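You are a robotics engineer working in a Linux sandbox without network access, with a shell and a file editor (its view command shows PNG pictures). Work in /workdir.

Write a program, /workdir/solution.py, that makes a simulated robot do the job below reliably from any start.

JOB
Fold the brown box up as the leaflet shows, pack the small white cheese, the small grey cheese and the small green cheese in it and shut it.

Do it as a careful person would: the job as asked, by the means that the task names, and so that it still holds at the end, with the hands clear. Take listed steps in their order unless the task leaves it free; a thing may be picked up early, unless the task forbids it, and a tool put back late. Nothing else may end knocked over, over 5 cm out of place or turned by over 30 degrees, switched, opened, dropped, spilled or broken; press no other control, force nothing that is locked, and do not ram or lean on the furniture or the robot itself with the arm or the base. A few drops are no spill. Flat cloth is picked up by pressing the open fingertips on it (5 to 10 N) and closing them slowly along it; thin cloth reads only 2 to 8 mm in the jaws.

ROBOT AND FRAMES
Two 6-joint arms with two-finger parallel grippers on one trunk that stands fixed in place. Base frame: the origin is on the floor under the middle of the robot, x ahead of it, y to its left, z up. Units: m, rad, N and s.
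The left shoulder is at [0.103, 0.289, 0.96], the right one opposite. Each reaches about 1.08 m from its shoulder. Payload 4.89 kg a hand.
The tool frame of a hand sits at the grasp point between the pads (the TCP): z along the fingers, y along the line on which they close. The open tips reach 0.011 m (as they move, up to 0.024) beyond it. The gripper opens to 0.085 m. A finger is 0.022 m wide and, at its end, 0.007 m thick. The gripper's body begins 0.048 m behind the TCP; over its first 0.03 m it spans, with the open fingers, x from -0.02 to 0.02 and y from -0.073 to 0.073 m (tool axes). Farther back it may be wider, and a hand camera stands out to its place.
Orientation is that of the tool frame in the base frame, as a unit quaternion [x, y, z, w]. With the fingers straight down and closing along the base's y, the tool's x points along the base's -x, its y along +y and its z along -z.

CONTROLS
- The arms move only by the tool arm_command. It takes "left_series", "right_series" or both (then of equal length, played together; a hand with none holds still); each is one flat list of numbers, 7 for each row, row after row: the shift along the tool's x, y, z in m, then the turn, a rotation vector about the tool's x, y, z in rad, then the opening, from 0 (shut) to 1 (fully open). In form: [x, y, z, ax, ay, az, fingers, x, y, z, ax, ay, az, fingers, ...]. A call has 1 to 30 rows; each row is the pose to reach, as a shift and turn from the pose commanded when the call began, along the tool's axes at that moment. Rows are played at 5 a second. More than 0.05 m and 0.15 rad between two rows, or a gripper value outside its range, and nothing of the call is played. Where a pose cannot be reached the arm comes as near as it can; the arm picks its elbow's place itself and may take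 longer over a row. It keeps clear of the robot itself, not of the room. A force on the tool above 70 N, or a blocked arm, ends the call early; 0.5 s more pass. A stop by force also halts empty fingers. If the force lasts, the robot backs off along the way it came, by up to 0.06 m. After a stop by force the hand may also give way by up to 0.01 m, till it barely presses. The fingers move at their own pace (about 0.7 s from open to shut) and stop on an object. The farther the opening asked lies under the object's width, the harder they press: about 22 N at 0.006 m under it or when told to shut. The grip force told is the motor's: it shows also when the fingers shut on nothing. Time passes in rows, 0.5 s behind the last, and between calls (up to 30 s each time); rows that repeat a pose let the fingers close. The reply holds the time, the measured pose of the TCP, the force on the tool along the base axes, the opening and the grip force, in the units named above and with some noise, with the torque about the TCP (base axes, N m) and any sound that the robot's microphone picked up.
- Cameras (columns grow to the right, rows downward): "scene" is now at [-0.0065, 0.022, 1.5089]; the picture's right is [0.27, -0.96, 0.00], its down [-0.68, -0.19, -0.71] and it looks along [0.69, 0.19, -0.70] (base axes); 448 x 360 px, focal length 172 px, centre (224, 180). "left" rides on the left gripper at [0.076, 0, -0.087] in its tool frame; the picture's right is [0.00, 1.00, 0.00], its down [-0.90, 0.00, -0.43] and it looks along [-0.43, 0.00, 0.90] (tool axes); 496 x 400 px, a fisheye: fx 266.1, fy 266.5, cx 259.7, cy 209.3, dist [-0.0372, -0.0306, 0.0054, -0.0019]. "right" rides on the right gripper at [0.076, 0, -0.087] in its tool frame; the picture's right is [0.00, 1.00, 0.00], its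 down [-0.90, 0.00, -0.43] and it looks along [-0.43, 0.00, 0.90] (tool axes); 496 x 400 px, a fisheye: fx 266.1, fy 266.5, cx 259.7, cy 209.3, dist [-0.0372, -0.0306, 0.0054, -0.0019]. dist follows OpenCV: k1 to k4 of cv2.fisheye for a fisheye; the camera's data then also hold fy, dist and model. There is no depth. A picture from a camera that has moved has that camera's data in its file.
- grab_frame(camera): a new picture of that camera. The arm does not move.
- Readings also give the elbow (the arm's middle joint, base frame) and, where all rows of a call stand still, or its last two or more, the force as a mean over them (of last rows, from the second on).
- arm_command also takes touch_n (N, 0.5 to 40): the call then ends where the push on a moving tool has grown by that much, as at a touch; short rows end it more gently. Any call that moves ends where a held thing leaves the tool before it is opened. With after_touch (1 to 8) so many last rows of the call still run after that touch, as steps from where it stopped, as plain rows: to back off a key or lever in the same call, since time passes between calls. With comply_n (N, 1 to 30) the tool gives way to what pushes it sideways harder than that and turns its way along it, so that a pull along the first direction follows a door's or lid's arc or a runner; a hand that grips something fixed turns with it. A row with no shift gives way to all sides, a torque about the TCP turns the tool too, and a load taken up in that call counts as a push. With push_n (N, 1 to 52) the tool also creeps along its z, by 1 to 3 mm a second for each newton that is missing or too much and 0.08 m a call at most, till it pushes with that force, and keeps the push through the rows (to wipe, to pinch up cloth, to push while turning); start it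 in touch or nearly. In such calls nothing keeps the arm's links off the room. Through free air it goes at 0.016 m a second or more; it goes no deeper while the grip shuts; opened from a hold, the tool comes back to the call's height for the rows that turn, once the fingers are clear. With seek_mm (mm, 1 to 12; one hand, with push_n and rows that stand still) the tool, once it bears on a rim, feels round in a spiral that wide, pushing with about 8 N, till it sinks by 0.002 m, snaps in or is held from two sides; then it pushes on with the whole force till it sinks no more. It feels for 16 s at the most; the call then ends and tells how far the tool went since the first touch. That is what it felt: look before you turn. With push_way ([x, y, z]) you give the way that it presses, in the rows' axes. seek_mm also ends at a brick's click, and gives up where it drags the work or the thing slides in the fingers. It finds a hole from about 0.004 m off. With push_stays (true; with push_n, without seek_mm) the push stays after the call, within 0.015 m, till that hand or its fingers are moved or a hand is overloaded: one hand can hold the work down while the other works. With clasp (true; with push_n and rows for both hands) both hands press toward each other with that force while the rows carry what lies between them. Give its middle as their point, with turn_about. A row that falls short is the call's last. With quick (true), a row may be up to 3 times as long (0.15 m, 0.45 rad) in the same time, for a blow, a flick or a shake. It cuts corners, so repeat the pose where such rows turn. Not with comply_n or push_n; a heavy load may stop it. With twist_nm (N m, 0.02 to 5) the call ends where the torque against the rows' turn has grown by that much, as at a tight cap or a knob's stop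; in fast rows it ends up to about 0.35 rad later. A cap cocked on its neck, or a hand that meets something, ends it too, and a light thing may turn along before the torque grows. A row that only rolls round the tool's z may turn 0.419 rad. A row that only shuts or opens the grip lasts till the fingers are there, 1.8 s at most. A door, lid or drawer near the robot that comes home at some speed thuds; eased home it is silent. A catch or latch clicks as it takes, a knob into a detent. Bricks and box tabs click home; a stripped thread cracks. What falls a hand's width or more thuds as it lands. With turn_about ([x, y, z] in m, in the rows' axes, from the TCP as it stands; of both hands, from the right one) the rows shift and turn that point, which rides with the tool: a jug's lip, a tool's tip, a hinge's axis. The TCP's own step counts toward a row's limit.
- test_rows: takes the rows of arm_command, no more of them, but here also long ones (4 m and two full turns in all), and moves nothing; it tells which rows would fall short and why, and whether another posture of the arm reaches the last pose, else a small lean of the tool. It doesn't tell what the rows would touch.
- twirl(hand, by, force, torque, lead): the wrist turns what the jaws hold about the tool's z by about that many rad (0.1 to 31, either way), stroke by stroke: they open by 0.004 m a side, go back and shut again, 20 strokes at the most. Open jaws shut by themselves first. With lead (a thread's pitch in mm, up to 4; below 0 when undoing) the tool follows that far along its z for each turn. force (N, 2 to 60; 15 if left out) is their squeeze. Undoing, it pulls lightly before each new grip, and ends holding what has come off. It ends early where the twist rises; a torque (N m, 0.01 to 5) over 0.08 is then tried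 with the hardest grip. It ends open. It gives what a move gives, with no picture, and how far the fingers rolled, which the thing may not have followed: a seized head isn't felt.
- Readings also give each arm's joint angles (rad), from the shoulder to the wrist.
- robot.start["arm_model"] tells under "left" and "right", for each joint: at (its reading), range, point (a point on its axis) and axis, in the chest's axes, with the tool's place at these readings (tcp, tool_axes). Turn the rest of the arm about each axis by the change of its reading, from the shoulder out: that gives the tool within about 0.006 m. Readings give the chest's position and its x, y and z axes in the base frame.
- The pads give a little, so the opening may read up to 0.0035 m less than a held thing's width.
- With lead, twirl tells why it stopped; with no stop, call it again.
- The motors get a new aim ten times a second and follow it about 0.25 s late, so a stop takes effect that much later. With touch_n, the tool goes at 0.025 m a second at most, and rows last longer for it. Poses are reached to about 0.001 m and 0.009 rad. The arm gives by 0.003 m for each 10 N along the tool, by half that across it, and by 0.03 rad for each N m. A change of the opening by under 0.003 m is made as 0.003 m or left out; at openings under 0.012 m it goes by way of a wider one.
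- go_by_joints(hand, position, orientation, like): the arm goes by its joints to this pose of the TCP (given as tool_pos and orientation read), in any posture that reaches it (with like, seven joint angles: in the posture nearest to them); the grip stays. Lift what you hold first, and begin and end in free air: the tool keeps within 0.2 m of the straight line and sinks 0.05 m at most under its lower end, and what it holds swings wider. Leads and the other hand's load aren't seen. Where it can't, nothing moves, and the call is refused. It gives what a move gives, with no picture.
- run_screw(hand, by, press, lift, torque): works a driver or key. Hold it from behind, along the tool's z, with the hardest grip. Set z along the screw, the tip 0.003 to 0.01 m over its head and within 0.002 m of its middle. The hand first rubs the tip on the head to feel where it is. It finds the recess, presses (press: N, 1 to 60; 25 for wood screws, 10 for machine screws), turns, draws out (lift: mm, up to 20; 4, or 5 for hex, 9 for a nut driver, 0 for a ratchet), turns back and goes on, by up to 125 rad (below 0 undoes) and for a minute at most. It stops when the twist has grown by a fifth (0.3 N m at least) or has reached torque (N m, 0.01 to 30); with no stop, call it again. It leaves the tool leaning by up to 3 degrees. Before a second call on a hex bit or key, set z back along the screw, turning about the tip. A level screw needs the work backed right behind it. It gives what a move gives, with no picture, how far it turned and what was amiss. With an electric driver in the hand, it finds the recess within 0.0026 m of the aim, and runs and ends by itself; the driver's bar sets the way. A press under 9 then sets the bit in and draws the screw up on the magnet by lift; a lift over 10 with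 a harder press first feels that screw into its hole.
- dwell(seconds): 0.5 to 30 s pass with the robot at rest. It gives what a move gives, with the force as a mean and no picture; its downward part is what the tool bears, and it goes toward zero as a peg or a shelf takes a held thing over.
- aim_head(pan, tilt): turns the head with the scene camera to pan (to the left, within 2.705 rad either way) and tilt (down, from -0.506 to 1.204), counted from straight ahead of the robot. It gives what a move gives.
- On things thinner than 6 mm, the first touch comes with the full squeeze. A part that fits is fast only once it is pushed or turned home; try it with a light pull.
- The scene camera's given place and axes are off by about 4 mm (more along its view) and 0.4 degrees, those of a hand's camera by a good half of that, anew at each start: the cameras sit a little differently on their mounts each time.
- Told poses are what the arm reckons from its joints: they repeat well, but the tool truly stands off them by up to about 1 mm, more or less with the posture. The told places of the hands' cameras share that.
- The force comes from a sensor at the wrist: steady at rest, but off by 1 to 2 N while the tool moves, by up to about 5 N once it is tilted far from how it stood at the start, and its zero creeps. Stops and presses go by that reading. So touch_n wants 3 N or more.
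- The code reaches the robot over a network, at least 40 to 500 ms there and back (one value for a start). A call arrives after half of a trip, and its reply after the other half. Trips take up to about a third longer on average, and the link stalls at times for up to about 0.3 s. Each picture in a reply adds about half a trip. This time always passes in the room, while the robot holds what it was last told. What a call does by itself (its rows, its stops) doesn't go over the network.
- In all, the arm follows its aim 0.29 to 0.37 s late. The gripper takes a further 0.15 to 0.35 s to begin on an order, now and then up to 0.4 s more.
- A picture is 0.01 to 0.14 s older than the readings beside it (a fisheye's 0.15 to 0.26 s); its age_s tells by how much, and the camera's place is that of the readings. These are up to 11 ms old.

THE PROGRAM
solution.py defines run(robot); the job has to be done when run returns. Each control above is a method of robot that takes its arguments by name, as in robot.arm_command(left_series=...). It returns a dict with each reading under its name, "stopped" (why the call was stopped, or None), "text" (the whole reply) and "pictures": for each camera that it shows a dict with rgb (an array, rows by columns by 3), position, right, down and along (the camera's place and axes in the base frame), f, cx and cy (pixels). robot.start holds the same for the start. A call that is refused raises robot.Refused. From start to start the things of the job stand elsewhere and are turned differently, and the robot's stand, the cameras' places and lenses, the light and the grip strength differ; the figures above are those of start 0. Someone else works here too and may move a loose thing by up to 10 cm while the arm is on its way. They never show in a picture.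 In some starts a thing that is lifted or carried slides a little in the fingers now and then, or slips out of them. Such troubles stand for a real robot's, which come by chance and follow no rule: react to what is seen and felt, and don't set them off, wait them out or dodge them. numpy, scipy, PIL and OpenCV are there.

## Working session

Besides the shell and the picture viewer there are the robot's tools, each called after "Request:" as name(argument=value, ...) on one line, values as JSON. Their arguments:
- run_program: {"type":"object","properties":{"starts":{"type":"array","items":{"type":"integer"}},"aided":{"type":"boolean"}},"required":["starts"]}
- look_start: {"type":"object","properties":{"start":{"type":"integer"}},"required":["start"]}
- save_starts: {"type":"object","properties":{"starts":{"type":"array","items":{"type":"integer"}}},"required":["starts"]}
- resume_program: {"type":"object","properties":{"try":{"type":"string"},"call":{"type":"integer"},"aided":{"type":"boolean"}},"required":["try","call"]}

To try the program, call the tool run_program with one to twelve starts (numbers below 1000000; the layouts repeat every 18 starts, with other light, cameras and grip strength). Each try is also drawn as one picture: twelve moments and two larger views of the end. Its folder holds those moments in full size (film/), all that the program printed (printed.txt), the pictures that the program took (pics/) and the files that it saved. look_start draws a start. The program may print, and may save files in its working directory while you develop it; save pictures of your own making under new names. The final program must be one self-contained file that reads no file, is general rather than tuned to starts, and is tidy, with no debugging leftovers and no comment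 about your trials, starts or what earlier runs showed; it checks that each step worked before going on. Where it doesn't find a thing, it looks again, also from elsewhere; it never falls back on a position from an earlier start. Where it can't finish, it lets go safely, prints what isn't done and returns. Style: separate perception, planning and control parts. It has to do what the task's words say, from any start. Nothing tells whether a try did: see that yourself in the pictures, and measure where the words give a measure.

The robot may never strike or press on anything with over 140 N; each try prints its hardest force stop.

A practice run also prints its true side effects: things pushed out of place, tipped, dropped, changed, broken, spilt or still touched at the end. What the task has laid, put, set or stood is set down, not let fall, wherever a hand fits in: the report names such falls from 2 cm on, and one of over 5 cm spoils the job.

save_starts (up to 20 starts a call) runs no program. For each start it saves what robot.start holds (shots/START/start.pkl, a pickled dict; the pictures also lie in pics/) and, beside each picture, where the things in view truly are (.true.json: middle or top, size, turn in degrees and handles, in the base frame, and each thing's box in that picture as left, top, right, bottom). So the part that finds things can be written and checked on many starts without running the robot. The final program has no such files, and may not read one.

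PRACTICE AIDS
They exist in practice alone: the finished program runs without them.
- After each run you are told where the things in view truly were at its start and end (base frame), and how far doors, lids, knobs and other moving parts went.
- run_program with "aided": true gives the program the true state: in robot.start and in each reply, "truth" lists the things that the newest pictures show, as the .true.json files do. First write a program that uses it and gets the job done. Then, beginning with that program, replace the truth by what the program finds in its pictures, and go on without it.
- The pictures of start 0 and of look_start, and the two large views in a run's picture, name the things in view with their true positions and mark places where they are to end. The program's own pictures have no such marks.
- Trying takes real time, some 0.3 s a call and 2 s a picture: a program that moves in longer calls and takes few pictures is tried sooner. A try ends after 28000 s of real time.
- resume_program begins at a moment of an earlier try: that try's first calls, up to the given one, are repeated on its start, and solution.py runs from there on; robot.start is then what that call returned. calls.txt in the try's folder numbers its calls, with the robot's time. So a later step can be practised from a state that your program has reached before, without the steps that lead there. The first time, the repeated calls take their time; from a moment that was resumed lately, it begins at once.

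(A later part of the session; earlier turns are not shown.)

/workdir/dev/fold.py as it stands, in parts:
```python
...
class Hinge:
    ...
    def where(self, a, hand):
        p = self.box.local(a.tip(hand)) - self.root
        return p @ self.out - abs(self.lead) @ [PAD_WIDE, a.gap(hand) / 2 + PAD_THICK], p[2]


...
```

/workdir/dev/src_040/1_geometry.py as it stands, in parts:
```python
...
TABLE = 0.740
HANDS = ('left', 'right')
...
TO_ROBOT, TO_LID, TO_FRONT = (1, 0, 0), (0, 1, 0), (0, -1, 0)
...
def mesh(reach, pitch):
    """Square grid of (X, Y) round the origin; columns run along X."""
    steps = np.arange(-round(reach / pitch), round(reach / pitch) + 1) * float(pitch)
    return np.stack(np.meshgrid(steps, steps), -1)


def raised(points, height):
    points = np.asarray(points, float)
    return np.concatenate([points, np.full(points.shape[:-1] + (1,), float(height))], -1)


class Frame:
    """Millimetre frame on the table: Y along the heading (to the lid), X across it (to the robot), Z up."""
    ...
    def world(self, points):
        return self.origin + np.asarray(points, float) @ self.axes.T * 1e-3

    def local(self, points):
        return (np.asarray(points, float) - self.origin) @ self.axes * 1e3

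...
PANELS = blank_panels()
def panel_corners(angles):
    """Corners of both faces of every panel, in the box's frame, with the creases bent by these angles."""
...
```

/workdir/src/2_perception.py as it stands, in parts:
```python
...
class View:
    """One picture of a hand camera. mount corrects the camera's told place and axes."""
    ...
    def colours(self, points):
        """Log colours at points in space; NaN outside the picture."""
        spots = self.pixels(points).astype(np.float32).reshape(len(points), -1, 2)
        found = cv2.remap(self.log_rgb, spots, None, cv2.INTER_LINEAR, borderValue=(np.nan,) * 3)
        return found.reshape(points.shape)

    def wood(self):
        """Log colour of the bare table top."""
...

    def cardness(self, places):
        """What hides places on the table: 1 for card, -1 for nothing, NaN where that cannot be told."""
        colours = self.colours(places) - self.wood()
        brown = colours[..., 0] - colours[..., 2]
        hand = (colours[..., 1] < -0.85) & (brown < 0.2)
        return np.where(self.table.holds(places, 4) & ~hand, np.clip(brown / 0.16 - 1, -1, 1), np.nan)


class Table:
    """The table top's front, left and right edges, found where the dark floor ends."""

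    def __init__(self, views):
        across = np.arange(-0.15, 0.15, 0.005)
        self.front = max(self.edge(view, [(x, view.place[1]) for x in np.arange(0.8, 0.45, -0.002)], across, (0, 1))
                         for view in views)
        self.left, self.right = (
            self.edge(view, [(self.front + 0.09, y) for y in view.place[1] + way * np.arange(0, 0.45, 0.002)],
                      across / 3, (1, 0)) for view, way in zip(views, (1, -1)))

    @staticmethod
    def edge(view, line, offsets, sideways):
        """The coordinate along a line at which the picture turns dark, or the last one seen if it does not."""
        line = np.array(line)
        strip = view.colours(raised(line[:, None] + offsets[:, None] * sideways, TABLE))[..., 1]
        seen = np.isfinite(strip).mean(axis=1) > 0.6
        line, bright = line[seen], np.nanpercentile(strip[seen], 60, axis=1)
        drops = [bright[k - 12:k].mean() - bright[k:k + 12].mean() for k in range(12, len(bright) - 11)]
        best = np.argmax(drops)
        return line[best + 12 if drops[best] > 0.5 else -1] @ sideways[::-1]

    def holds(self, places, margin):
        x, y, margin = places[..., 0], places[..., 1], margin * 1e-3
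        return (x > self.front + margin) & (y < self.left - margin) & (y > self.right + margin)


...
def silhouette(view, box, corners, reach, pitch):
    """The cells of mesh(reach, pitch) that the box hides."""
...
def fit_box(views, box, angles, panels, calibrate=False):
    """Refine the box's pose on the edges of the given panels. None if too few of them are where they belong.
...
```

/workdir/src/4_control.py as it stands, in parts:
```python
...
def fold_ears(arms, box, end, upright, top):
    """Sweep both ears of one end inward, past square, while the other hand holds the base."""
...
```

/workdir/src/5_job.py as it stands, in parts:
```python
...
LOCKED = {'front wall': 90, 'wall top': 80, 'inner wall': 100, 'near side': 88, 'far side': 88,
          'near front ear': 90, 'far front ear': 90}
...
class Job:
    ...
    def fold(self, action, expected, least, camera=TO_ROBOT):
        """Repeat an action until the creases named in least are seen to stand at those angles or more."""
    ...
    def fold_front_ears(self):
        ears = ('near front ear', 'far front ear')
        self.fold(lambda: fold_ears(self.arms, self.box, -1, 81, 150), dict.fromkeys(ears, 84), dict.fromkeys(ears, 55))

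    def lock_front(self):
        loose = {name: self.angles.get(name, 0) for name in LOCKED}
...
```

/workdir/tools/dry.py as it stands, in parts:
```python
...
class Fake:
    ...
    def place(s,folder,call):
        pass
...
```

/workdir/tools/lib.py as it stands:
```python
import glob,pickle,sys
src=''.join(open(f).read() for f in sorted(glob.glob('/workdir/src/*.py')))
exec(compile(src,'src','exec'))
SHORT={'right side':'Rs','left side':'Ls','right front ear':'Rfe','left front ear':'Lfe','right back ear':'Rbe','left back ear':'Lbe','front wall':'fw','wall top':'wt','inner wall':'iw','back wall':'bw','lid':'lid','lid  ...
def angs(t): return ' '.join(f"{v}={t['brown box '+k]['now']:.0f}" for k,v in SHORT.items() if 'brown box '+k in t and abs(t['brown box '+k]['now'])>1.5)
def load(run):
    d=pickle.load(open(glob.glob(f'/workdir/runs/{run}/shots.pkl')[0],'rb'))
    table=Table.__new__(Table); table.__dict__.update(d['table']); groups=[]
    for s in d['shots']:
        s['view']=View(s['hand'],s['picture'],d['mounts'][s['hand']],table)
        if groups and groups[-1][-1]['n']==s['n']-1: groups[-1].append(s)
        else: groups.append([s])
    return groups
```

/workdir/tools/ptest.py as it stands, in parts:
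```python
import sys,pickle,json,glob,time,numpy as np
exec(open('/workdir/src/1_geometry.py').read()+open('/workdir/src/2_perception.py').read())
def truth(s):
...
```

View /workdir/view/a.png

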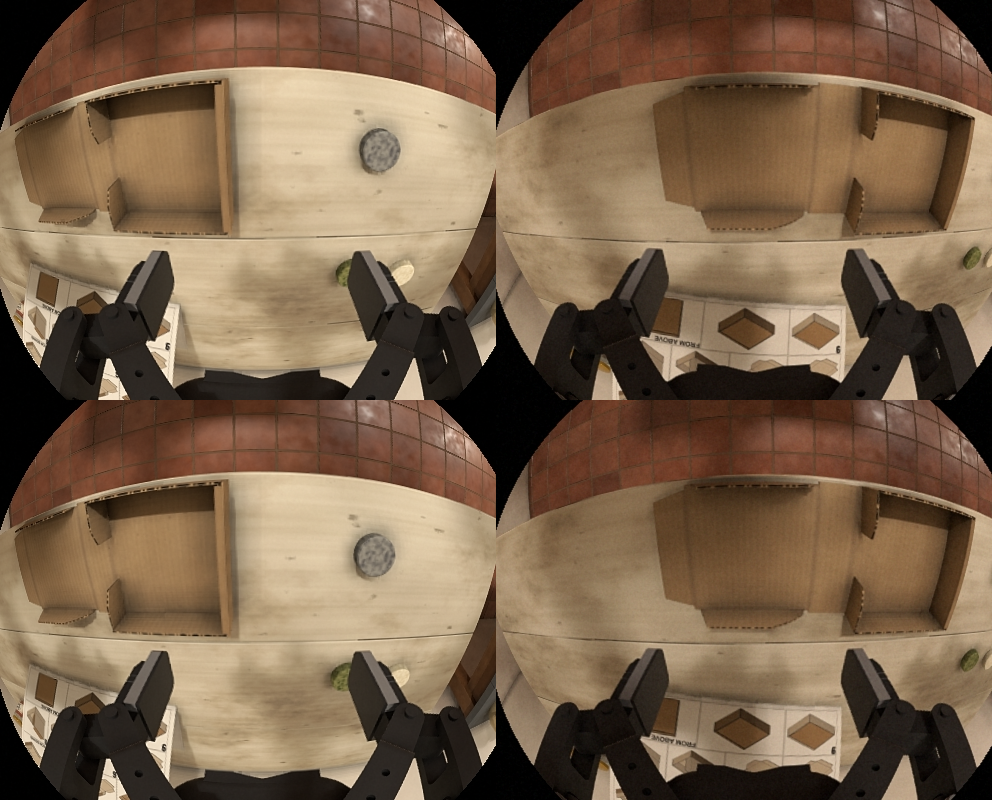

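```bash
cd /workdir && cat > tools/pics.py <<'E'
import json,glob,re,os
from PIL import Image
exec(open('/workdir/tools/lib.py').read())
def picture(path):
    d=json.load(open(path[:-4]+'.json')); d['rgb']=np.array(Image.open(path).convert('RGB')); return d
def all_views(run):
    out=[];mounts={h:np.zeros(6) for h in HANDS}
    for p in sorted(glob.glob(f'/workdir/runs/{run}/pics/*.png')):
        n,h=os.path.basename(p)[:-4].split('_')
        if h in HANDS and int(n)>0: out.append((int(n),View(h,picture(p),mounts[h])))
    table=Table([out[0][1],out[1][1]])
    for _,v in out: v.table=table
    return dict(out),table
E
python3 - <<'E'
exec(open('/workdir/tools/pics.py').read())
V,table=all_views('044_start41'); print(list(V),table.__dict__)
ns=list(V)
box=Frame(0.78,-0.139,np.radians(-172+90))
box=fit_box([V[n] for n in ns[4:10]],box,{},list(PANELS),True); print(box.__dict__ if box else None)
ang={**LOCKED,'near back ear':93,'far back ear':93,'far wing':86,'near wing':86}
ims=[]
for pair in ((246,247),(286,287)):
    views=[V[n] for n in pair]
    b=Frame(0.734,-0.091,np.radians(179+90))
    panels=[n for n in PANELS if n!='near wing' and (n in LOCKED or not ang.get(n))]
    b=fit_box(views,b,ang,panels); print(b.x,b.y,np.degrees(b.heading))
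    maps=[view.cardness(b.world(raised(mesh(372,2),0))) for view in views]
    for a in range(0,101,10):
        c=panel_corners({**ang,'near wing':a})
        print(a,[round(float((np.nan_to_num(m)*silhouette(v,b,c,372,2)).sum())) for v,m in zip(views,maps)])
    for v,m in zip(views,maps):
        im=np.stack([np.nan_to_num(m*127+128,nan=0)]*3,-1).astype(np.uint8); im[np.isnan(m)]=(0,0,120)
        s=silhouette(v,b,panel_corners(ang),372,2).astype(np.uint8); e=s-cv2.erode(s,np.ones((3,3)))
        im[e>0]=(255,0,0); ims.append(cv2.resize(im[110:360,100:280],None,fx=1.6,fy=1.6))
Image.fromarray(np.hstack(ims)).save('/workdir/view/a.png')
E
```

```text
[2, 3, 5, 7, 10, 11, 14, 15, 17, 18, 22, 41, 58, 59, 70, 71, 74, 75, 77, 78, 82, 117, 118, 137, 138, 154, 155, 193, 194, 209, 210, 228, 229, 246, 247, 259, 260, 273, 274, 286, 287] {'front': np.float64(0.6319999999999999), 'left': np.float64(0.4515), 'right': np.float64(-0.6475)}
{'x': np.float64(0.7807180718670661), 'y': np.float64(-0.13909657172857537), 'heading': np.float64(-1.4255058237656744), 'mirrored': np.False_, 'front': 'left', 'rear': 'right', 'axes': array([[-0.98946389,  0.14477988,  0.        ],
       [-0.14477988, -0.98946389,  0.        ],
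       [ 0.        ,  0.        ,  1.        ]]), 'origin': array([ 0.78071807, -0.13909657,  0.74      ])}
0.7391088070171219 -0.09533073788173949 269.65369951070915
0 [17488, 16039]
10 [17491, 16041]
20 [17491, 16041]
30 [17490, 16037]
40 [17486, 16037]
50 [17480, 16036]
60 [17472, 16031]
70 [17421, 15954]
80 [17435, 16048]
90 [17417, 16089]
100 [17417, 16089]
0.7344663893830238 -0.08880231284351638 269.5777508754303
0 [17860, 15415]
10 [17861, 15416]
20 [17860, 15417]
30 [17861, 15417]
40 [17862, 15417]
50 [17859, 15416]
60 [17851, 15415]
70 [17828, 15411]
80 [17739, 15364]
90 [17718, 15391]
100 [17718, 15391]
```

View /workdir/view/a.png

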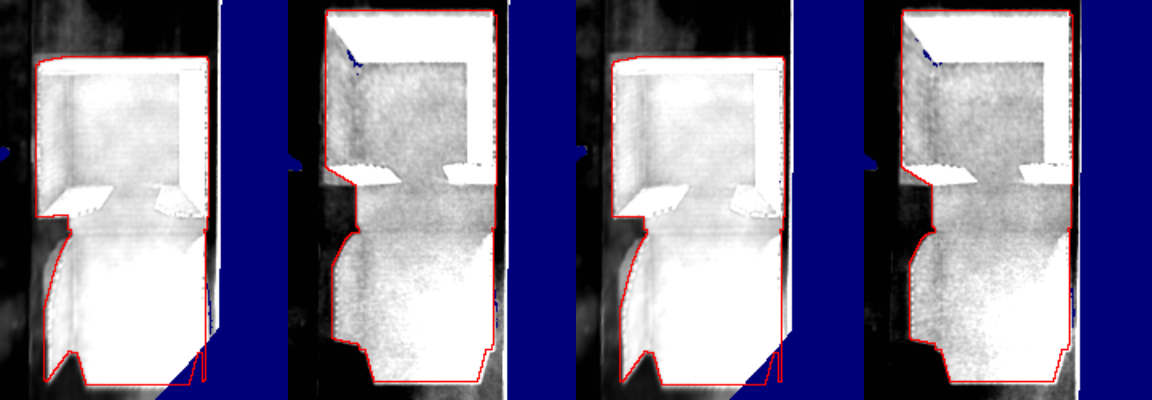

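```bash
cd /workdir && ls -d runs/04[034]* | tr '\n' ' '; python3 - <<'E'
exec(open('/workdir/tools/pics.py').read())
import glob
runs=[os.path.basename(r) for r in sorted(glob.glob('/workdir/runs/04[034]_*'))]
print()
for r in runs:
    if r.startswith('044'):
        V,table=all_views(r); views=list(V.values())
    else:
        views=[s['view'] for g in load(r) for s in g]; table=views[0].table
    fl=[];
    for v in views:
        if v.place[2]<1.0 or v.axes[0,2]<0.4 or v.place[0]>0.68: continue
        p=raised(mesh(0.15,0.003)+(table.front,v.place[1]),TABLE); m=(p[...,0]<table.front-0.035)&(p[...,0]>table.front-0.07)
        c=(v.colours(p)-v.wood())[m]; c=c[np.isfinite(c[:,1])]; fl.append(c)
    c=np.vstack(fl); g=2*c[:,1]-c[:,0]-c[:,2]; b=c[:,0]-c[:,2]
    print(r,'front %.3f'%table.front,'greenness',np.percentile(g,[5,50,90,97]).round(2),'brown',np.percentile(b,[5,50,95]).round(2),'G',np.percentile(c[:,1],[5,50,95]).round(2))
E
```

```text
runs/040_start18 runs/040_start19 runs/040_start20 runs/040_start24 runs/040_start25 runs/040_start26 runs/040_start28 runs/040_start30 runs/040_start31 runs/040_start33 runs/040_start34 runs/040_start35 runs/043_start19 runs/043_start21 runs/043_start22 runs/043_start23 runs/043_start24 runs/043_start25 runs/043_start26 runs/043_start27 runs/043_start29 runs/043_start32 runs/044_start36 runs/044_start37 runs/044_start38 runs/044_start39 runs/044_start40 runs/044_start41 runs/044_start42 runs/044_start43 runs/044_start44 runs/044_start45 
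040_start18 front 0.632 greenness [-0.28 -0.22 -0.14 -0.11] brown [0.09 0.47 0.67] G [-1.37 -0.92 -0.43]
040_start19 front 0.630 greenness [-0.27 -0.21 -0.13 -0.09] brown [0.07 0.49 0.71] G [-1.33 -0.93 -0.38]
040_start20 front 0.632 greenness [-0.28 -0.22 -0.15 -0.12] brown [0.12 0.46 0.66] G [-1.2  -0.87 -0.44]
040_start24 front 0.592 greenness [-0.27 -0.19 -0.11 -0.08] brown [-0.06  0.49  0.68] G [-1.33 -1.02 -0.24]
040_start25 front 0.632 greenness [-0.28 -0.23 -0.16 -0.13] brown [0.12 0.48 0.66] G [-1.18 -0.88 -0.45]
040_start26 front 0.634 greenness [-0.29 -0.23 -0.16 -0.13] brown [0.02 0.42 0.65] G [-1.27 -0.85 -0.37]
040_start28 front 0.588 greenness [-0.28 -0.21 -0.14 -0.1 ] brown [-0.01  0.48  0.69] G [-1.37 -1.06 -0.44]
040_start30 front 0.588 greenness [-0.28 -0.21 -0.14 -0.11] brown [-0.04  0.51  0.74] G [-1.49 -1.11 -0.44]
040_start31 front 0.586 greenness [-0.28 -0.19 -0.12 -0.08] brown [-0.04  0.55  0.72] G [-1.5  -1.15 -0.2 ]
040_start33 front 0.588 greenness [-0.29 -0.19 -0.13 -0.1 ] brown [-0.01  0.52  0.7 ] G [-1.29 -1.08 -0.33]
040_start34 front 0.586 greenness [-0.28 -0.2  -0.16 -0.13] brown [-0.08  0.5   0.67] G [-1.24 -1.01 -0.12]
040_start35 front 0.588 greenness [-0.27 -0.18 -0.12 -0.08] brown [-0.02  0.54  0.71] G [-1.48 -1.11 -0.23]
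043_start19 front 0.630 greenness [-0.27 -0.21 -0.13 -0.09] brown [0.09 0.5  0.7 ] G [-1.31 -0.91 -0.4 ]
043_start21 front 0.590 greenness [-0.28 -0.21 -0.15 -0.12] brown [-0.05  0.49  0.69] G [-1.37 -1.04 -0.3 ]
043_start22 front 0.590 greenness [-0.26 -0.19 -0.14 -0.1 ] brown [-0.03  0.47  0.67] G [-1.32 -0.93 -0.08]
043_start23 front 0.632 greenness [-0.28 -0.22 -0.14 -0.1 ] brown [0.08 0.47 0.7 ] G [-1.29 -0.9  -0.38]
043_start24 front 0.592 greenness [-0.27 -0.2  -0.12 -0.08] brown [-0.04  0.48  0.68] G [-1.32 -1.01 -0.28]
043_start25 front 0.632 greenness [-0.28 -0.23 -0.15 -0.12] brown [0.11 0.48 0.67] G [-1.2  -0.89 -0.44]
043_start26 front 0.634 greenness [-0.29 -0.24 -0.16 -0.12] brown [0.05 0.38 0.64] G [-1.26 -0.83 -0.41]
043_start27 front 0.588 greenness [-0.28 -0.2  -0.14 -0.1 ] brown [-0.01  0.54  0.71] G [-1.34 -1.13 -0.44]
043_start29 front 0.588 greenness [-0.28 -0.2  -0.13 -0.07] brown [-0.01  0.49  0.68] G [-1.29 -1.   -0.42]
043_start32 front 0.588 greenness [-0.27 -0.2  -0.14 -0.12] brown [-0.08  0.51  0.67] G [-1.3  -1.07 -0.09]
044_start36 front 0.632 greenness [-0.26 -0.22 -0.14 -0.1 ] brown [0.12 0.5  0.7 ] G [-1.29 -0.92 -0.56]
044_start37 front 0.630 greenness [-0.27 -0.22 -0.15 -0.12] brown [0.07 0.48 0.65] G [-1.17 -0.81 -0.32]
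044_start38 front 0.636 greenness [-0.28 -0.23 -0.14 -0.1 ] brown [0.13 0.45 0.66] G [-1.44 -0.96 -0.47]
044_start39 front 0.586 greenness [-0.27 -0.2  -0.15 -0.11] brown [-0.05  0.49  0.69] G [-1.32 -1.02 -0.18]
044_start40 front 0.590 greenness [-0.28 -0.21 -0.14 -0.1 ] brown [-0.03  0.46  0.68] G [-1.36 -1.03 -0.31]
044_start41 front 0.632 greenness [-0.28 -0.22 -0.14 -0.1 ] brown [0.12 0.47 0.69] G [-1.3  -0.94 -0.48]
044_start42 front 0.588 greenness [-0.26 -0.2  -0.13 -0.1 ] brown [-0.07  0.5   0.68] G [-1.31 -0.97 -0.09]
044_start43 front 0.632 greenness [-0.27 -0.22 -0.14 -0.1 ] brown [0.08 0.49 0.7 ] G [-1.3  -0.93 -0.47]
044_start44 front 0.630 greenness [-0.3  -0.24 -0.16 -0.13] brown [0.04 0.38 0.6 ] G [-1.13 -0.74 -0.27]
044_start45 front 0.586 greenness [-0.26 -0.19 -0.13 -0.09] brown [-0.08  0.5   0.67] G [-1.3  -1.04 -0.09]
```

```bash
cd /workdir && cp -r src dev/src_044 && sed -n 1,80p dev/spy.py | cut -c1-220; python3 - <<'E'
exec(open('/workdir/tools/lib.py').read())
g=load('043_start19'); s=g[12][0]; print(s.keys()); print(s['truth']['brown box'], list(s['truth']))
E
```

```text
# ---------------------------------------------------------------- DEV ONLY
import inspect, pickle, base64, time, traceback
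SHORT={'right side':'Rs','left side':'Ls','right front ear':'Rfe','left front ear':'Lfe','right back ear':'Rbe','left back ear':'Lbe','front wall':'fw','wall top':'wt','inner wall':'iw','back wall':'bw','lid':'lid','lid 
def fm(v,d=1): return '('+' '.join(f'{x:.{d}f}' for x in v)+')'
_print=print
class Spy:
    def __init__(s,robot):
        s.r=robot; s.start=robot.start; s.Refused=robot.Refused; s.n=CFG.get('call',0); s.job=None; s.f=open('log.txt','w'); s.th={}; s.shots=[]; s.last=robot.start; s.note(robot.start)
    def w(s,*a): _print(*a,file=s.f,flush=True)
    def note(s,r):
        s.last=r; s.now={t['name']:t for t in r.get('truth',[])}; s.th.update(s.now)
    def truebox(s):
        th=s.now if 'brown box' in s.now else s.th
        if 'brown box' not in th: return None
        b=th['brown box']; c=np.array(b['centre'][:2]); a=np.radians(b['yaw']+90)
        M={'back wall':(0,81.5),'front wall':(0,-81.5),'right side':(86.5,0),'left side':(-86.5,0)}
        P=[(np.zeros(2),c)]+[(np.array(v)*1e-3,np.array(th['brown box '+k]['pivot'][:2])) for k,v in M.items() if 'brown box '+k in th]
        if 'brown box lid flap' in th and abs(th['brown box lid flap']['pivot'][2]-0.741)<0.003:
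            d=np.array(th['brown box lid flap']['pivot'][:2])-np.mean([w for m,w in P],0); a=np.arctan2(d[1],d[0]) if len(P)==5 else a
        ax=np.array([np.cos(a),np.sin(a)]); ex=np.array([ax[1],-ax[0]])
        c=np.mean([w-ex*m[0]-ax*m[1] for m,w in P],0)
        return Frame(c[0],c[1],a)
    def boxerr(s,b):
        t=s.truebox()
        return '-' if t is None or b is None else f'B{fm(b.local(t.origin)[:2])} {np.degrees(b.turn_to(t)):.1f}'
    def angs(s): return ' '.join(f"{v}={s.now['brown box '+k]['now']:.0f}" for k,v in SHORT.items() if 'brown box '+k in s.now and abs(s.now['brown box '+k]['now'])>1.5)
    def call(s,name,hands,**kw):
        fr=[f for f in inspect.stack(0)[2:] if f.function not in ('move','stay','dwell','lift','<listcomp>','look','note')][0]
        s.n+=1
        try: r=getattr(s.r,name)(**kw)
        except s.Refused as e: s.w('REFUSED',e); raise
        s.note(r)
        if name=='grab_frame':
            s.shots.append(dict(n=s.n,hand=kw['camera'],picture=r['pictures'][kw['camera']],truth=s.now,angles=dict(s.job.angles),where=fr.function,box=s.job.box and (s.job.box.x,s.job.box.y,s.job.box.heading))); return 
        box=s.job.box or frame_at((0.75,-0.1)); out=f"#{s.n} {r['clock']:.1f} {fr.function}:{fr.lineno}"+''.join(f' {k}={v}' for k,v in kw.items() if k in('touch_n','push_n','seconds'))
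        for h in hands:
            R=Rot.from_quat(r[h+'_orientation']).as_matrix(); g=r[h+'_finger_gap']*1e3
            out+=f" |{h[0].upper()}{fm(box.local(r[h+'_tool_pos']+R[:,2]*tip_reach(g)*1e-3))} F{fm(np.array(r[h+'_ft_force'])@box.axes,0)} g{g:.0f}/{r[h+'_finger_force']:.1f}"
        s.w(out,'|',s.angs(),s.boxerr(box) if 'brown box' in s.now else '')
        for l in r['text'].split('\n'):
            if l.strip() and not l.startswith(('clock','left_','right_','chest','head pan','right joints','left joints','stops so far')) and 'as much as was asked' not in l: s.w('    >>',l[:200])
        return r
    def arm_command(s,**kw): return s.call('arm_command',[h for h in HANDS if h+'_series' in kw],**kw)
    def dwell(s,**kw): return s.call('dwell',[],**kw)
    def grab_frame(s,**kw): return s.call('grab_frame',[],**kw)
def run(robot):
    spy=Spy(robot); job=spy.job=Job(spy); G=globals()
    def say(*a): _print(*a); spy.w('!!',*a)
    G['print']=say
    f0,l0,c0=fit_box,likeliest,find_cheese
    def f1(views,box,angles,panels,calibrate=False):
        b=f0(views,box,angles,panels,calibrate); spy.w('  FIT',calibrate,'before',spy.boxerr(box),'after',spy.boxerr(b),{h:fm(m*1e3) for h,m in job.mounts.items()} if calibrate else ''); return b
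    def l1(*a):
        r=l0(*a); spy.w('  SEEN',r,'true',spy.angs()); return r
    def c1(views,kind,*a,**k):
        r=c0(views,kind,*a,**k); t=spy.th.get(f'small {kind} cheese')
        spy.w('  CHEESE',kind,r if r is None else fm(r,3),'true',t and t['centre'],'err',fm((r-t['centre'][:2])*1e3) if t and r is not None else '-'); return r
    G.update(fit_box=f1,likeliest=l1,find_cheese=c1)
    if 'state' in CFG:
        st=pickle.loads(base64.b64decode(CFG['state']))
        job.box=Frame(*st['box']); job.table=Table.__new__(Table); job.table.__dict__.update(st['table'])
        for k in ('mounts','angles','cheeses','packed'): setattr(job,k,st[k])
        job.arms.aim=st['aim']
    steps=job.steps(); t0=time.time()
    try:
        for i,(name,step) in enumerate(steps):
            if not CFG.get('first',0)<=i<=CFG.get('last',99): continue
            spy.w(f'== {i} {name} (after call {spy.n}, real {time.time()-t0:.0f})')
            if job.box: pickle.dump(dict(call=spy.n,box=(job.box.x,job.box.y,job.box.heading),table=job.table.__dict__,mounts=job.mounts,angles=job.angles,cheeses=job.cheeses,packed=job.packed,aim=job.arms.aim),open(f'st
            if not job.attempt(step): say('FAILED at',i,name); break
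        else:
            say('done',spy.angs())
            pickle.dump(dict(call=spy.n,box=(job.box.x,job.box.y,job.box.heading),table=job.table.__dict__,mounts=job.mounts,angles=job.angles,cheeses=job.cheeses,packed=job.packed,aim=job.arms.aim),open(f'state{CFG.get(
    except Exception: say(traceback.format_exc())
    pickle.dump(dict(shots=spy.shots,mounts=job.mounts,table=job.table and job.table.__dict__),open('shots.pkl','wb'))
dict_keys(['n', 'hand', 'picture', 'truth', 'angles', 'where', 'box', 'view'])
{'name': 'brown box', 'centre': [0.742, -0.101, 0.742], 'size': [0.173, 0.163, 0.003], 'yaw': 180.0, 'tilt': 0, 'foot_top_z': [0.74, 0.743]} ['brown box', 'small white cheese', 'brown box inside', 'small grey cheese', 'small green cheese', 'brown box wall top', 'brown box front wall', 'brown box inner wall', 'brown box right front ear', 'brown box left front ear', 'brown box lid', 'brown box right back ear', 'brown box right lid wing', 'brown box right side', 'brown box back wall', 'brown box lid flap']
```

```bash
cd /workdir && python3 - <<'E'
exec(open('/workdir/tools/lib.py').read())
import os
for r in [os.path.basename(r) for r in sorted(glob.glob('/workdir/runs/04[03]_*'))][::2]:
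    cs=[]
    for g in load(r):
        for s in g:
            if s['where']!='locate_box' or s['angles'].get('back wall'): continue
            v=s['view']; b=Frame(*s['box']); m=cv2.erode(silhouette(v,b,panel_corners(s['angles']),372,4),np.ones((7,7)))>0
            c=(v.colours(b.world(raised(mesh(372,4),0)))-v.wood())[m]; c=c[np.isfinite(c[:,1])]; c=c[c[:,0]-c[:,2]>0.2]; cs.append(c)
    c=np.vstack(cs); g=2*c[:,1]-c[:,0]-c[:,2]; lit=c[:,1]>-0.8
    print(r,'lit',np.percentile(g[lit],[0.2,1,5,50,95]).round(2),'dark',np.percentile(g[~lit],[0.2,1,5,50,95]).round(2),'G',np.percentile(c[:,1],[5,25,50,95]).round(2))
E
```

```text
040_start18 lit [-0.03 -0.02 -0.01  0.02  0.04] dark [-0.04 -0.02 -0.    0.07  0.13] G [-0.87 -0.46 -0.33 -0.13]
040_start20 lit [-0.02 -0.02 -0.01  0.02  0.05] dark [-0.03 -0.02  0.    0.07  0.14] G [-0.85 -0.56 -0.39 -0.1 ]
040_start25 lit [-0.03 -0.02 -0.01  0.02  0.05] dark [-0.22 -0.02  0.    0.07  0.13] G [-0.9  -0.52 -0.38 -0.16]
040_start28 lit [-0.04 -0.03 -0.01  0.01  0.04] dark [-0.04 -0.02 -0.    0.07  0.16] G [-0.94 -0.48 -0.33 -0.06]
040_start31 lit [-0.04 -0.02 -0.01  0.02  0.09] dark [-0.04 -0.01  0.01  0.05  0.13] G [-0.94 -0.74 -0.55 -0.09]
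040_start34 lit [-0.02 -0.01 -0.    0.03  0.06] dark [-0.01 -0.    0.02  0.06  0.12] G [-0.88 -0.61 -0.41 -0.09]
043_start19 lit [-0.03 -0.02 -0.    0.04  0.07] dark [-0.05 -0.03  0.    0.08  0.17] G [-0.88 -0.49 -0.34 -0.11]
043_start22 lit [-0.03 -0.02 -0.    0.03  0.06] dark [-0.05 -0.03 -0.    0.08  0.15] G [-0.96 -0.52 -0.35 -0.14]
043_start24 lit [-0.03 -0.02 -0.01  0.03  0.07] dark [-0.04 -0.02  0.01  0.07  0.15] G [-0.88 -0.62 -0.4  -0.1 ]
043_start26 lit [-0.03 -0.02 -0.    0.04  0.06] dark [-0.03 -0.01  0.01  0.06  0.14] G [-0.83 -0.35 -0.25 -0.06]
043_start29 lit [-0.03 -0.02 -0.01  0.02  0.08] dark [-0.03 -0.01  0.02  0.06  0.12] G [-0.92 -0.65 -0.43 -0.06]
```

```bash
cd /workdir && cat > tools/margins.py <<'E'
"""fit errors and fold-check margins on saved aided shots: margins.py old|new"""
exec(open('/workdir/tools/lib.py').read())
import os
from multiprocessing import Pool
if sys.argv[1]=='old':
    ns={}; exec(''.join(open(f).read() for f in sorted(glob.glob('/workdir/dev/src_044/[12]*.py'))),ns); View.cardness=ns['View'].cardness
CHECK={'far side':(82,70),'near side':(82,70),'near front ear':(84,55),'far front ear':(84,55),'near back ear':(93,55),'far back ear':(93,55),'far wing':(86,70),'near wing':(86,70),'flap':(48,30),'back wall':(47,30)}
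def one(r):
    out=[];prev={};last=None
    for g in load(r):
        s=g[0]
        if s['where']!='locate_box' or not s['angles'] or s['angles'].get('lid',0)>50: 
            if s['where']=='locate_box': last=g
            continue
        ang=s['angles']; new=[k for k in ang if k in CHECK and ang[k]==CHECK[k][0] and prev.get(k)!=ang[k]]; unsure=[k for k in ang if prev.get(k)!=ang[k]]
        views=[x['view'] for x in g]; b0=Frame(*s['box'])
        square=LOCKED if ang.get('front wall')==90 else ()
        b=fit_box(views,b0,ang,[n for n in PANELS if n not in unsure and (n in square or not ang.get(n))])
        t=s['truth'].get('brown box')
        if b is None: out.append((r,s['n'],'NOFIT',0,0)); prev=ang; last=g; continue
        if t: out.append((r,s['n'],'fit',*b.local(np.array(t['centre']))[:2]))
        def scores(views,b,ang,k):
            maps=[np.nan_to_num(v.cardness(b.world(raised(mesh(372,2),0)))) for v in views]
            return np.array([sum((m*silhouette(v,b,panel_corners({**ang,k:a}),372,2)).sum() for v,m in zip(views,maps)) for a in range(0,101,5)])
        A=np.arange(0,101,5)
        for k in new:
            sc=scores(views,b,ang,k); up=sc[A>=CHECK[k][1]].max()-sc[A<CHECK[k][1]].max(); far=sc[A>=CHECK[k][1]].max()-sc[A<=20].max()
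            out.append((r,s['n'],k,up,far))
            if last is not None and not prev.get(k,0)>0:
                pv=[x['view'] for x in last]; pa=last[0]['angles']; sc=scores(pv,b0,pa,k)
                out.append((r,s['n'],k+' (flat)',sc[A<CHECK[k][1]].max()-sc[A>=CHECK[k][1]].max(),A[sc.argmax()]))
        prev=ang; last=g
    return out
if __name__=='__main__':
    runs=[os.path.basename(r) for r in sorted(glob.glob('/workdir/runs/04[03]_*'))]
    with Pool(8) as p: res=sum(p.map(one,runs),[])
    f=np.array([x[3:] for x in res if x[2]=='fit']); print('fit n',len(f),'mean',f.mean(0).round(2),'sd',f.std(0).round(2),'max',abs(f-f.mean(0)).max(0).round(1),'nofit',[x[:2] for x in res if x[2]=='NOFIT'])
    for k in CHECK:
        for kk in (k,k+' (flat)'):
            v=np.array([x[3:] for x in res if x[2]==kk])
            if len(v): print(f'{kk:24s} n={len(v)}',np.sort(v[:,0])[:5].round(),'med',np.median(v[:,0]).round(),'| 2nd',np.sort(v[:,1])[[0,1,-1]].round())
E
python3 - <<'E'
p='/workdir/src/2_perception.py'; s=open(p).read()
old=s[s.index('    def cardness(self, places):'):s.index('class Table:')]
new='''    def cardness(self, places):
        """What hides places on or just before the table: 1 for card, -1 for nothing, NaN where that cannot be told.

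        Card is browner than the table top and less red than the floor.
        """
        red, green, blue = np.moveaxis(self.colours(places) - self.wood(), -1, 0)
        card = np.clip(np.minimum((red - blue) / 0.16 - 1, (2 * green - red - blue) / 0.04 + 2), -1, 1)
        hand = (green < -0.85) & (red - blue < 0.2)
        shown = self.table.holds(places, 4) | self.table.holds(places + (0.05, 0, 0), 4)
        return np.where(shown & ~hand, card, np.nan)


'''
open(p,'w').write(s.replace(old,new))
E
nproc; time python3 tools/margins.py old; python3 tools/margins.py new
```

```text
2
fit n 268 mean [ 0.59 -0.31] sd [1.02 1.  ] max [4.  3.8] nofit [('040_start25', 139), ('040_start25', 142), ('040_start26', 200), ('040_start26', 228), ('040_start26', 247)]
far side                 n=10 [292. 329. 352. 361. 439.] med 474.0 | 2nd [292. 329. 654.]
far side (flat)          n=10 [369. 373. 377. 382. 407.] med 413.0 | 2nd [0. 0. 0.]
near side                n=10 [ 748.  823. 1179. 1430. 2348.] med 2375.0 | 2nd [ 823.  842. 5560.]
near side (flat)         n=10 [400. 569. 663. 683. 982.] med 1043.0 | 2nd [ 0.  5. 20.]
near front ear           n=22 [1. 1. 3. 3. 4.] med 8.0 | 2nd [22. 23. 98.]
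near front ear (flat)    n=22 [-2. -1. -1. -1. -1.] med 2.0 | 2nd [ 0.  0. 75.]
far front ear            n=22 [191. 202. 208. 213. 218.] med 243.0 | 2nd [575. 585. 816.]
far front ear (flat)     n=22 [208. 213. 215. 243. 296.] med 369.0 | 2nd [0. 0. 0.]
near back ear            n=21 [12. 15. 19. 19. 22.] med 28.0 | 2nd [ 50.  50. 123.]
near back ear (flat)     n=21 [0. 0. 0. 0. 0.] med 1.0 | 2nd [ 0.  0. 25.]
far back ear             n=21 [11. 17. 19. 20. 20.] med 29.0 | 2nd [ 54.  58. 130.]
far back ear (flat)      n=21 [247. 283. 293. 301. 307.] med 379.0 | 2nd [0. 0. 5.]
far wing                 n=21 [427. 496. 528. 571. 587.] med 643.0 | 2nd [427. 496. 744.]
far wing (flat)          n=21 [643. 727. 754. 779. 822.] med 861.0 | 2nd [0. 0. 0.]
near wing                n=21 [ 19.  48.  78. 165. 177.] med 289.0 | 2nd [  19.  179. 1703.]
near wing (flat)         n=21 [167. 312. 338. 392. 447.] med 1093.0 | 2nd [ 5.  5. 15.]
flap                     n=21 [154. 156. 157. 158. 191.] med 229.0 | 2nd [179. 257. 428.]
flap (flat)              n=21 [104. 113. 184. 192. 201.] med 259.0 | 2nd [ 0.  0. 15.]
back wall                n=21 [ 593. 1137. 1141. 1167. 1176.] med 1285.0 | 2nd [ 738. 1458. 2051.]
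back wall (flat)         n=21 [6847. 6861. 7129. 7254. 7280.] med 7502.0 | 2nd [0. 0. 0.]
fit n 268 mean [ 0.58 -0.31] sd [1.01 1.  ] max [4.  3.8] nofit [('040_start25', 139), ('040_start25', 142), ('040_start26', 200), ('040_start26', 228), ('040_start26', 247)]
far side                 n=10 [292. 329. 352. 361. 413.] med 426.0 | 2nd [292. 329. 509.]
far side (flat)          n=10 [369. 373. 377. 382. 407.] med 413.0 | 2nd [0. 0. 0.]
near side                n=10 [2038. 2292. 2294. 2348. 2400.] med 2401.0 | 2nd [5207. 5380. 5560.]
near side (flat)         n=10 [ 982. 1104. 1198. 1205. 1278.] med 1335.0 | 2nd [ 0.  0. 20.]
near front ear           n=22 [1. 1. 3. 4. 4.] med 8.0 | 2nd [22. 23. 98.]
near front ear (flat)    n=22 [-2. -1. -1. -1. -1.] med 2.0 | 2nd [ 0.  0. 75.]
far front ear            n=22 [191. 204. 206. 213. 218.] med 243.0 | 2nd [571. 587. 816.]
far front ear (flat)     n=22 [208. 213. 215. 243. 296.] med 369.0 | 2nd [0. 0. 0.]
near back ear            n=21 [23. 25. 26. 27. 27.] med 31.0 | 2nd [ 89.  91. 123.]
near back ear (flat)     n=21 [0. 0. 0. 0. 0.] med 1.0 | 2nd [ 0.  0. 25.]
far back ear             n=21 [11. 18. 19. 20. 21.] med 29.0 | 2nd [ 58.  60. 130.]
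far back ear (flat)      n=21 [247. 283. 293. 301. 307.] med 379.0 | 2nd [0. 0. 5.]
far wing                 n=21 [395. 496. 521. 571. 577.] med 622.0 | 2nd [395. 496. 744.]
far wing (flat)          n=21 [643. 727. 754. 779. 822.] med 861.0 | 2nd [0. 0. 0.]
near wing                n=21 [ 48.  78. 166. 220. 279.] med 444.0 | 2nd [ 266.  309. 2004.]
near wing (flat)         n=21 [ 645. 1002. 1052. 1061. 1075.] med 1239.0 | 2nd [ 0.  0. 10.]
flap                     n=21 [154. 156. 157. 161. 191.] med 229.0 | 2nd [179. 257. 428.]
flap (flat)              n=21 [104. 113. 184. 192. 201.] med 259.0 | 2nd [ 0.  0. 15.]
back wall                n=21 [ 593. 1137. 1141. 1167. 1176.] med 1285.0 | 2nd [ 738. 1456. 2051.]
back wall (flat)         n=21 [6847. 6861. 7129. 7254. 7280.] med 7502.0 | 2nd [0. 0. 0.]
real	0m31.893s
user	0m57.341s
sys	0m4.766s
```

```bash
cd /workdir && python3 - <<'E'
p='/workdir/src/5_job.py'; s=open(p).read()
old="""        self.fold(lambda: fold_ears(self.arms, self.box, -1, 81, 150), dict.fromkeys(ears, 84), dict.fromkeys(ears, 55))
"""
new="""        self.fold(lambda: fold_ears(self.arms, self.box, -1, 81, 150), dict.fromkeys(ears, 84),
                  dict.fromkeys(ears, 55), TO_LID)
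"""
assert old in s; open(p,'w').write(s.replace(old,new))
exec(open('/workdir/tools/pics.py').read())
V,table=all_views('044_start41'); ns=list(V)
box=fit_box([V[n] for n in ns[4:10]],Frame(0.78,-0.139,np.radians(-172+90)),{},list(PANELS),True)
ang={**LOCKED,'near back ear':93,'far back ear':93,'far wing':86,'near wing':86}
for pair in ((228,229),(246,247),(259,260),(273,274),(286,287)):
    views=[V[n] for n in pair]
    b=fit_box(views,Frame(0.736,-0.093,np.radians(179.5+90)),ang,[n for n in PANELS if n!='near wing' and (n in LOCKED or not ang.get(n))])
    maps=[np.nan_to_num(view.cardness(b.world(raised(mesh(372,2),0)))) for view in views]
    sc=np.array([sum((m*silhouette(v,b,panel_corners({**ang,'near wing':a}),372,2)).sum() for v,m in zip(views,maps)) for a in range(0,101,10)])
    print(pair,(sc-sc.max()).round())
E
grep -l . view/*.png | head -30; cat tools/dry.py | head -30 | cut -c1-200
```

```text
(228, 229) [    0.    -4.   -93.  -217.  -411.  -689.  -994. -1392. -1810. -2028.
 -2028.]
(246, 247) [-1583. -1549. -1450. -1328. -1122.  -838.  -526.  -158.   -27.     0.
     0.]
(259, 260) [-1647. -1612. -1514. -1387. -1184.  -890.  -572.  -190.   -16.     0.
     0.]
(273, 274) [-1675. -1639. -1540. -1418. -1213.  -930.  -620.  -238.   -16.     0.
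     0.]
(286, 287) [-1728. -1694. -1591. -1469. -1274.  -983.  -669.  -277.    -9.     0.
     0.]
view/a.png
view/b.png
view/m0.png
view/m1.png
"""kinematic dry run of solution.py: reach, hand-hand clearance, table clearance"""
import sys,pickle,json,glob,numpy as np
sys.path.insert(0,'/workdir/tools')
from kin import *
import os; LIM=float(os.environ.get("LIM",0.15))
def seg(a,b,r):
    n=max(2,int(np.linalg.norm(b-a)/0.015)+1); return [(*(a+(b-a)*t),r) for t in np.linspace(0,1,n)]
def tipr(gap): return (np.sqrt(57.5**2-(37-(85.4-gap)/2)**2)-33)*1e-3
def spheres(arm,q,gap):
    p,R,P,A=arm.fk(q); S={}
    lat=P[4]-P[3]; lat/=np.linalg.norm(lat); z=R[:,2]; wc=P[5]-0.1*z
    up=P[2]+lat*0.131
    S['upper']=seg(P[1],up,0.05); S['elbow']=seg(up+lat*0.02,P[2],0.065); S['fore']=seg(P[2],P[3],0.042)
    d=(wc-P[4])/np.linalg.norm(wc-P[4])
    S['w1']=seg(P[3]-lat*0.02,P[4],0.043); S['w2']=seg(P[4]-0.025*d,wc,0.043); S['w3']=seg(wc-0.025*z,P[5],0.043)
    S['palm']=seg(P[5],p-0.085*z,0.04)
    S['cam']=seg(p+R@[0.04,0,-0.115],p+R@[0.082,0,-0.102],0.024)
    t=tipr(gap); g=gap*5e-4; F=[]
    for s in (1,-1):
        for x in (-0.007,0.007):
            F+=seg(p+R@[x,s*(g+0.004),t-0.004],p+R@[x,s*(g+0.004),t-0.035],0.004)
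            F+=seg(p+R@[x,s*(g+0.008),t-0.037],p+R@[x,s*(g+0.022),t-0.05],0.009)
            F+=seg(p+R@[x,s*(g+0.022),t-0.05],p+R@[x,s*0.05,-0.08],0.01)
    S['finger']=F
    names=[k for k,v in S.items() for _ in v]
    return np.array([x for v in S.values() for x in v]),names
class Fake:
    class Refused(Exception): pass
    def __init__(s,start=14,box=None,init=None,verbose=True):
        d=pickle.load(open(f'/workdir/shots/{start}/start.pkl','rb')); s.arms=arms(start); s.verbose=verbose
```

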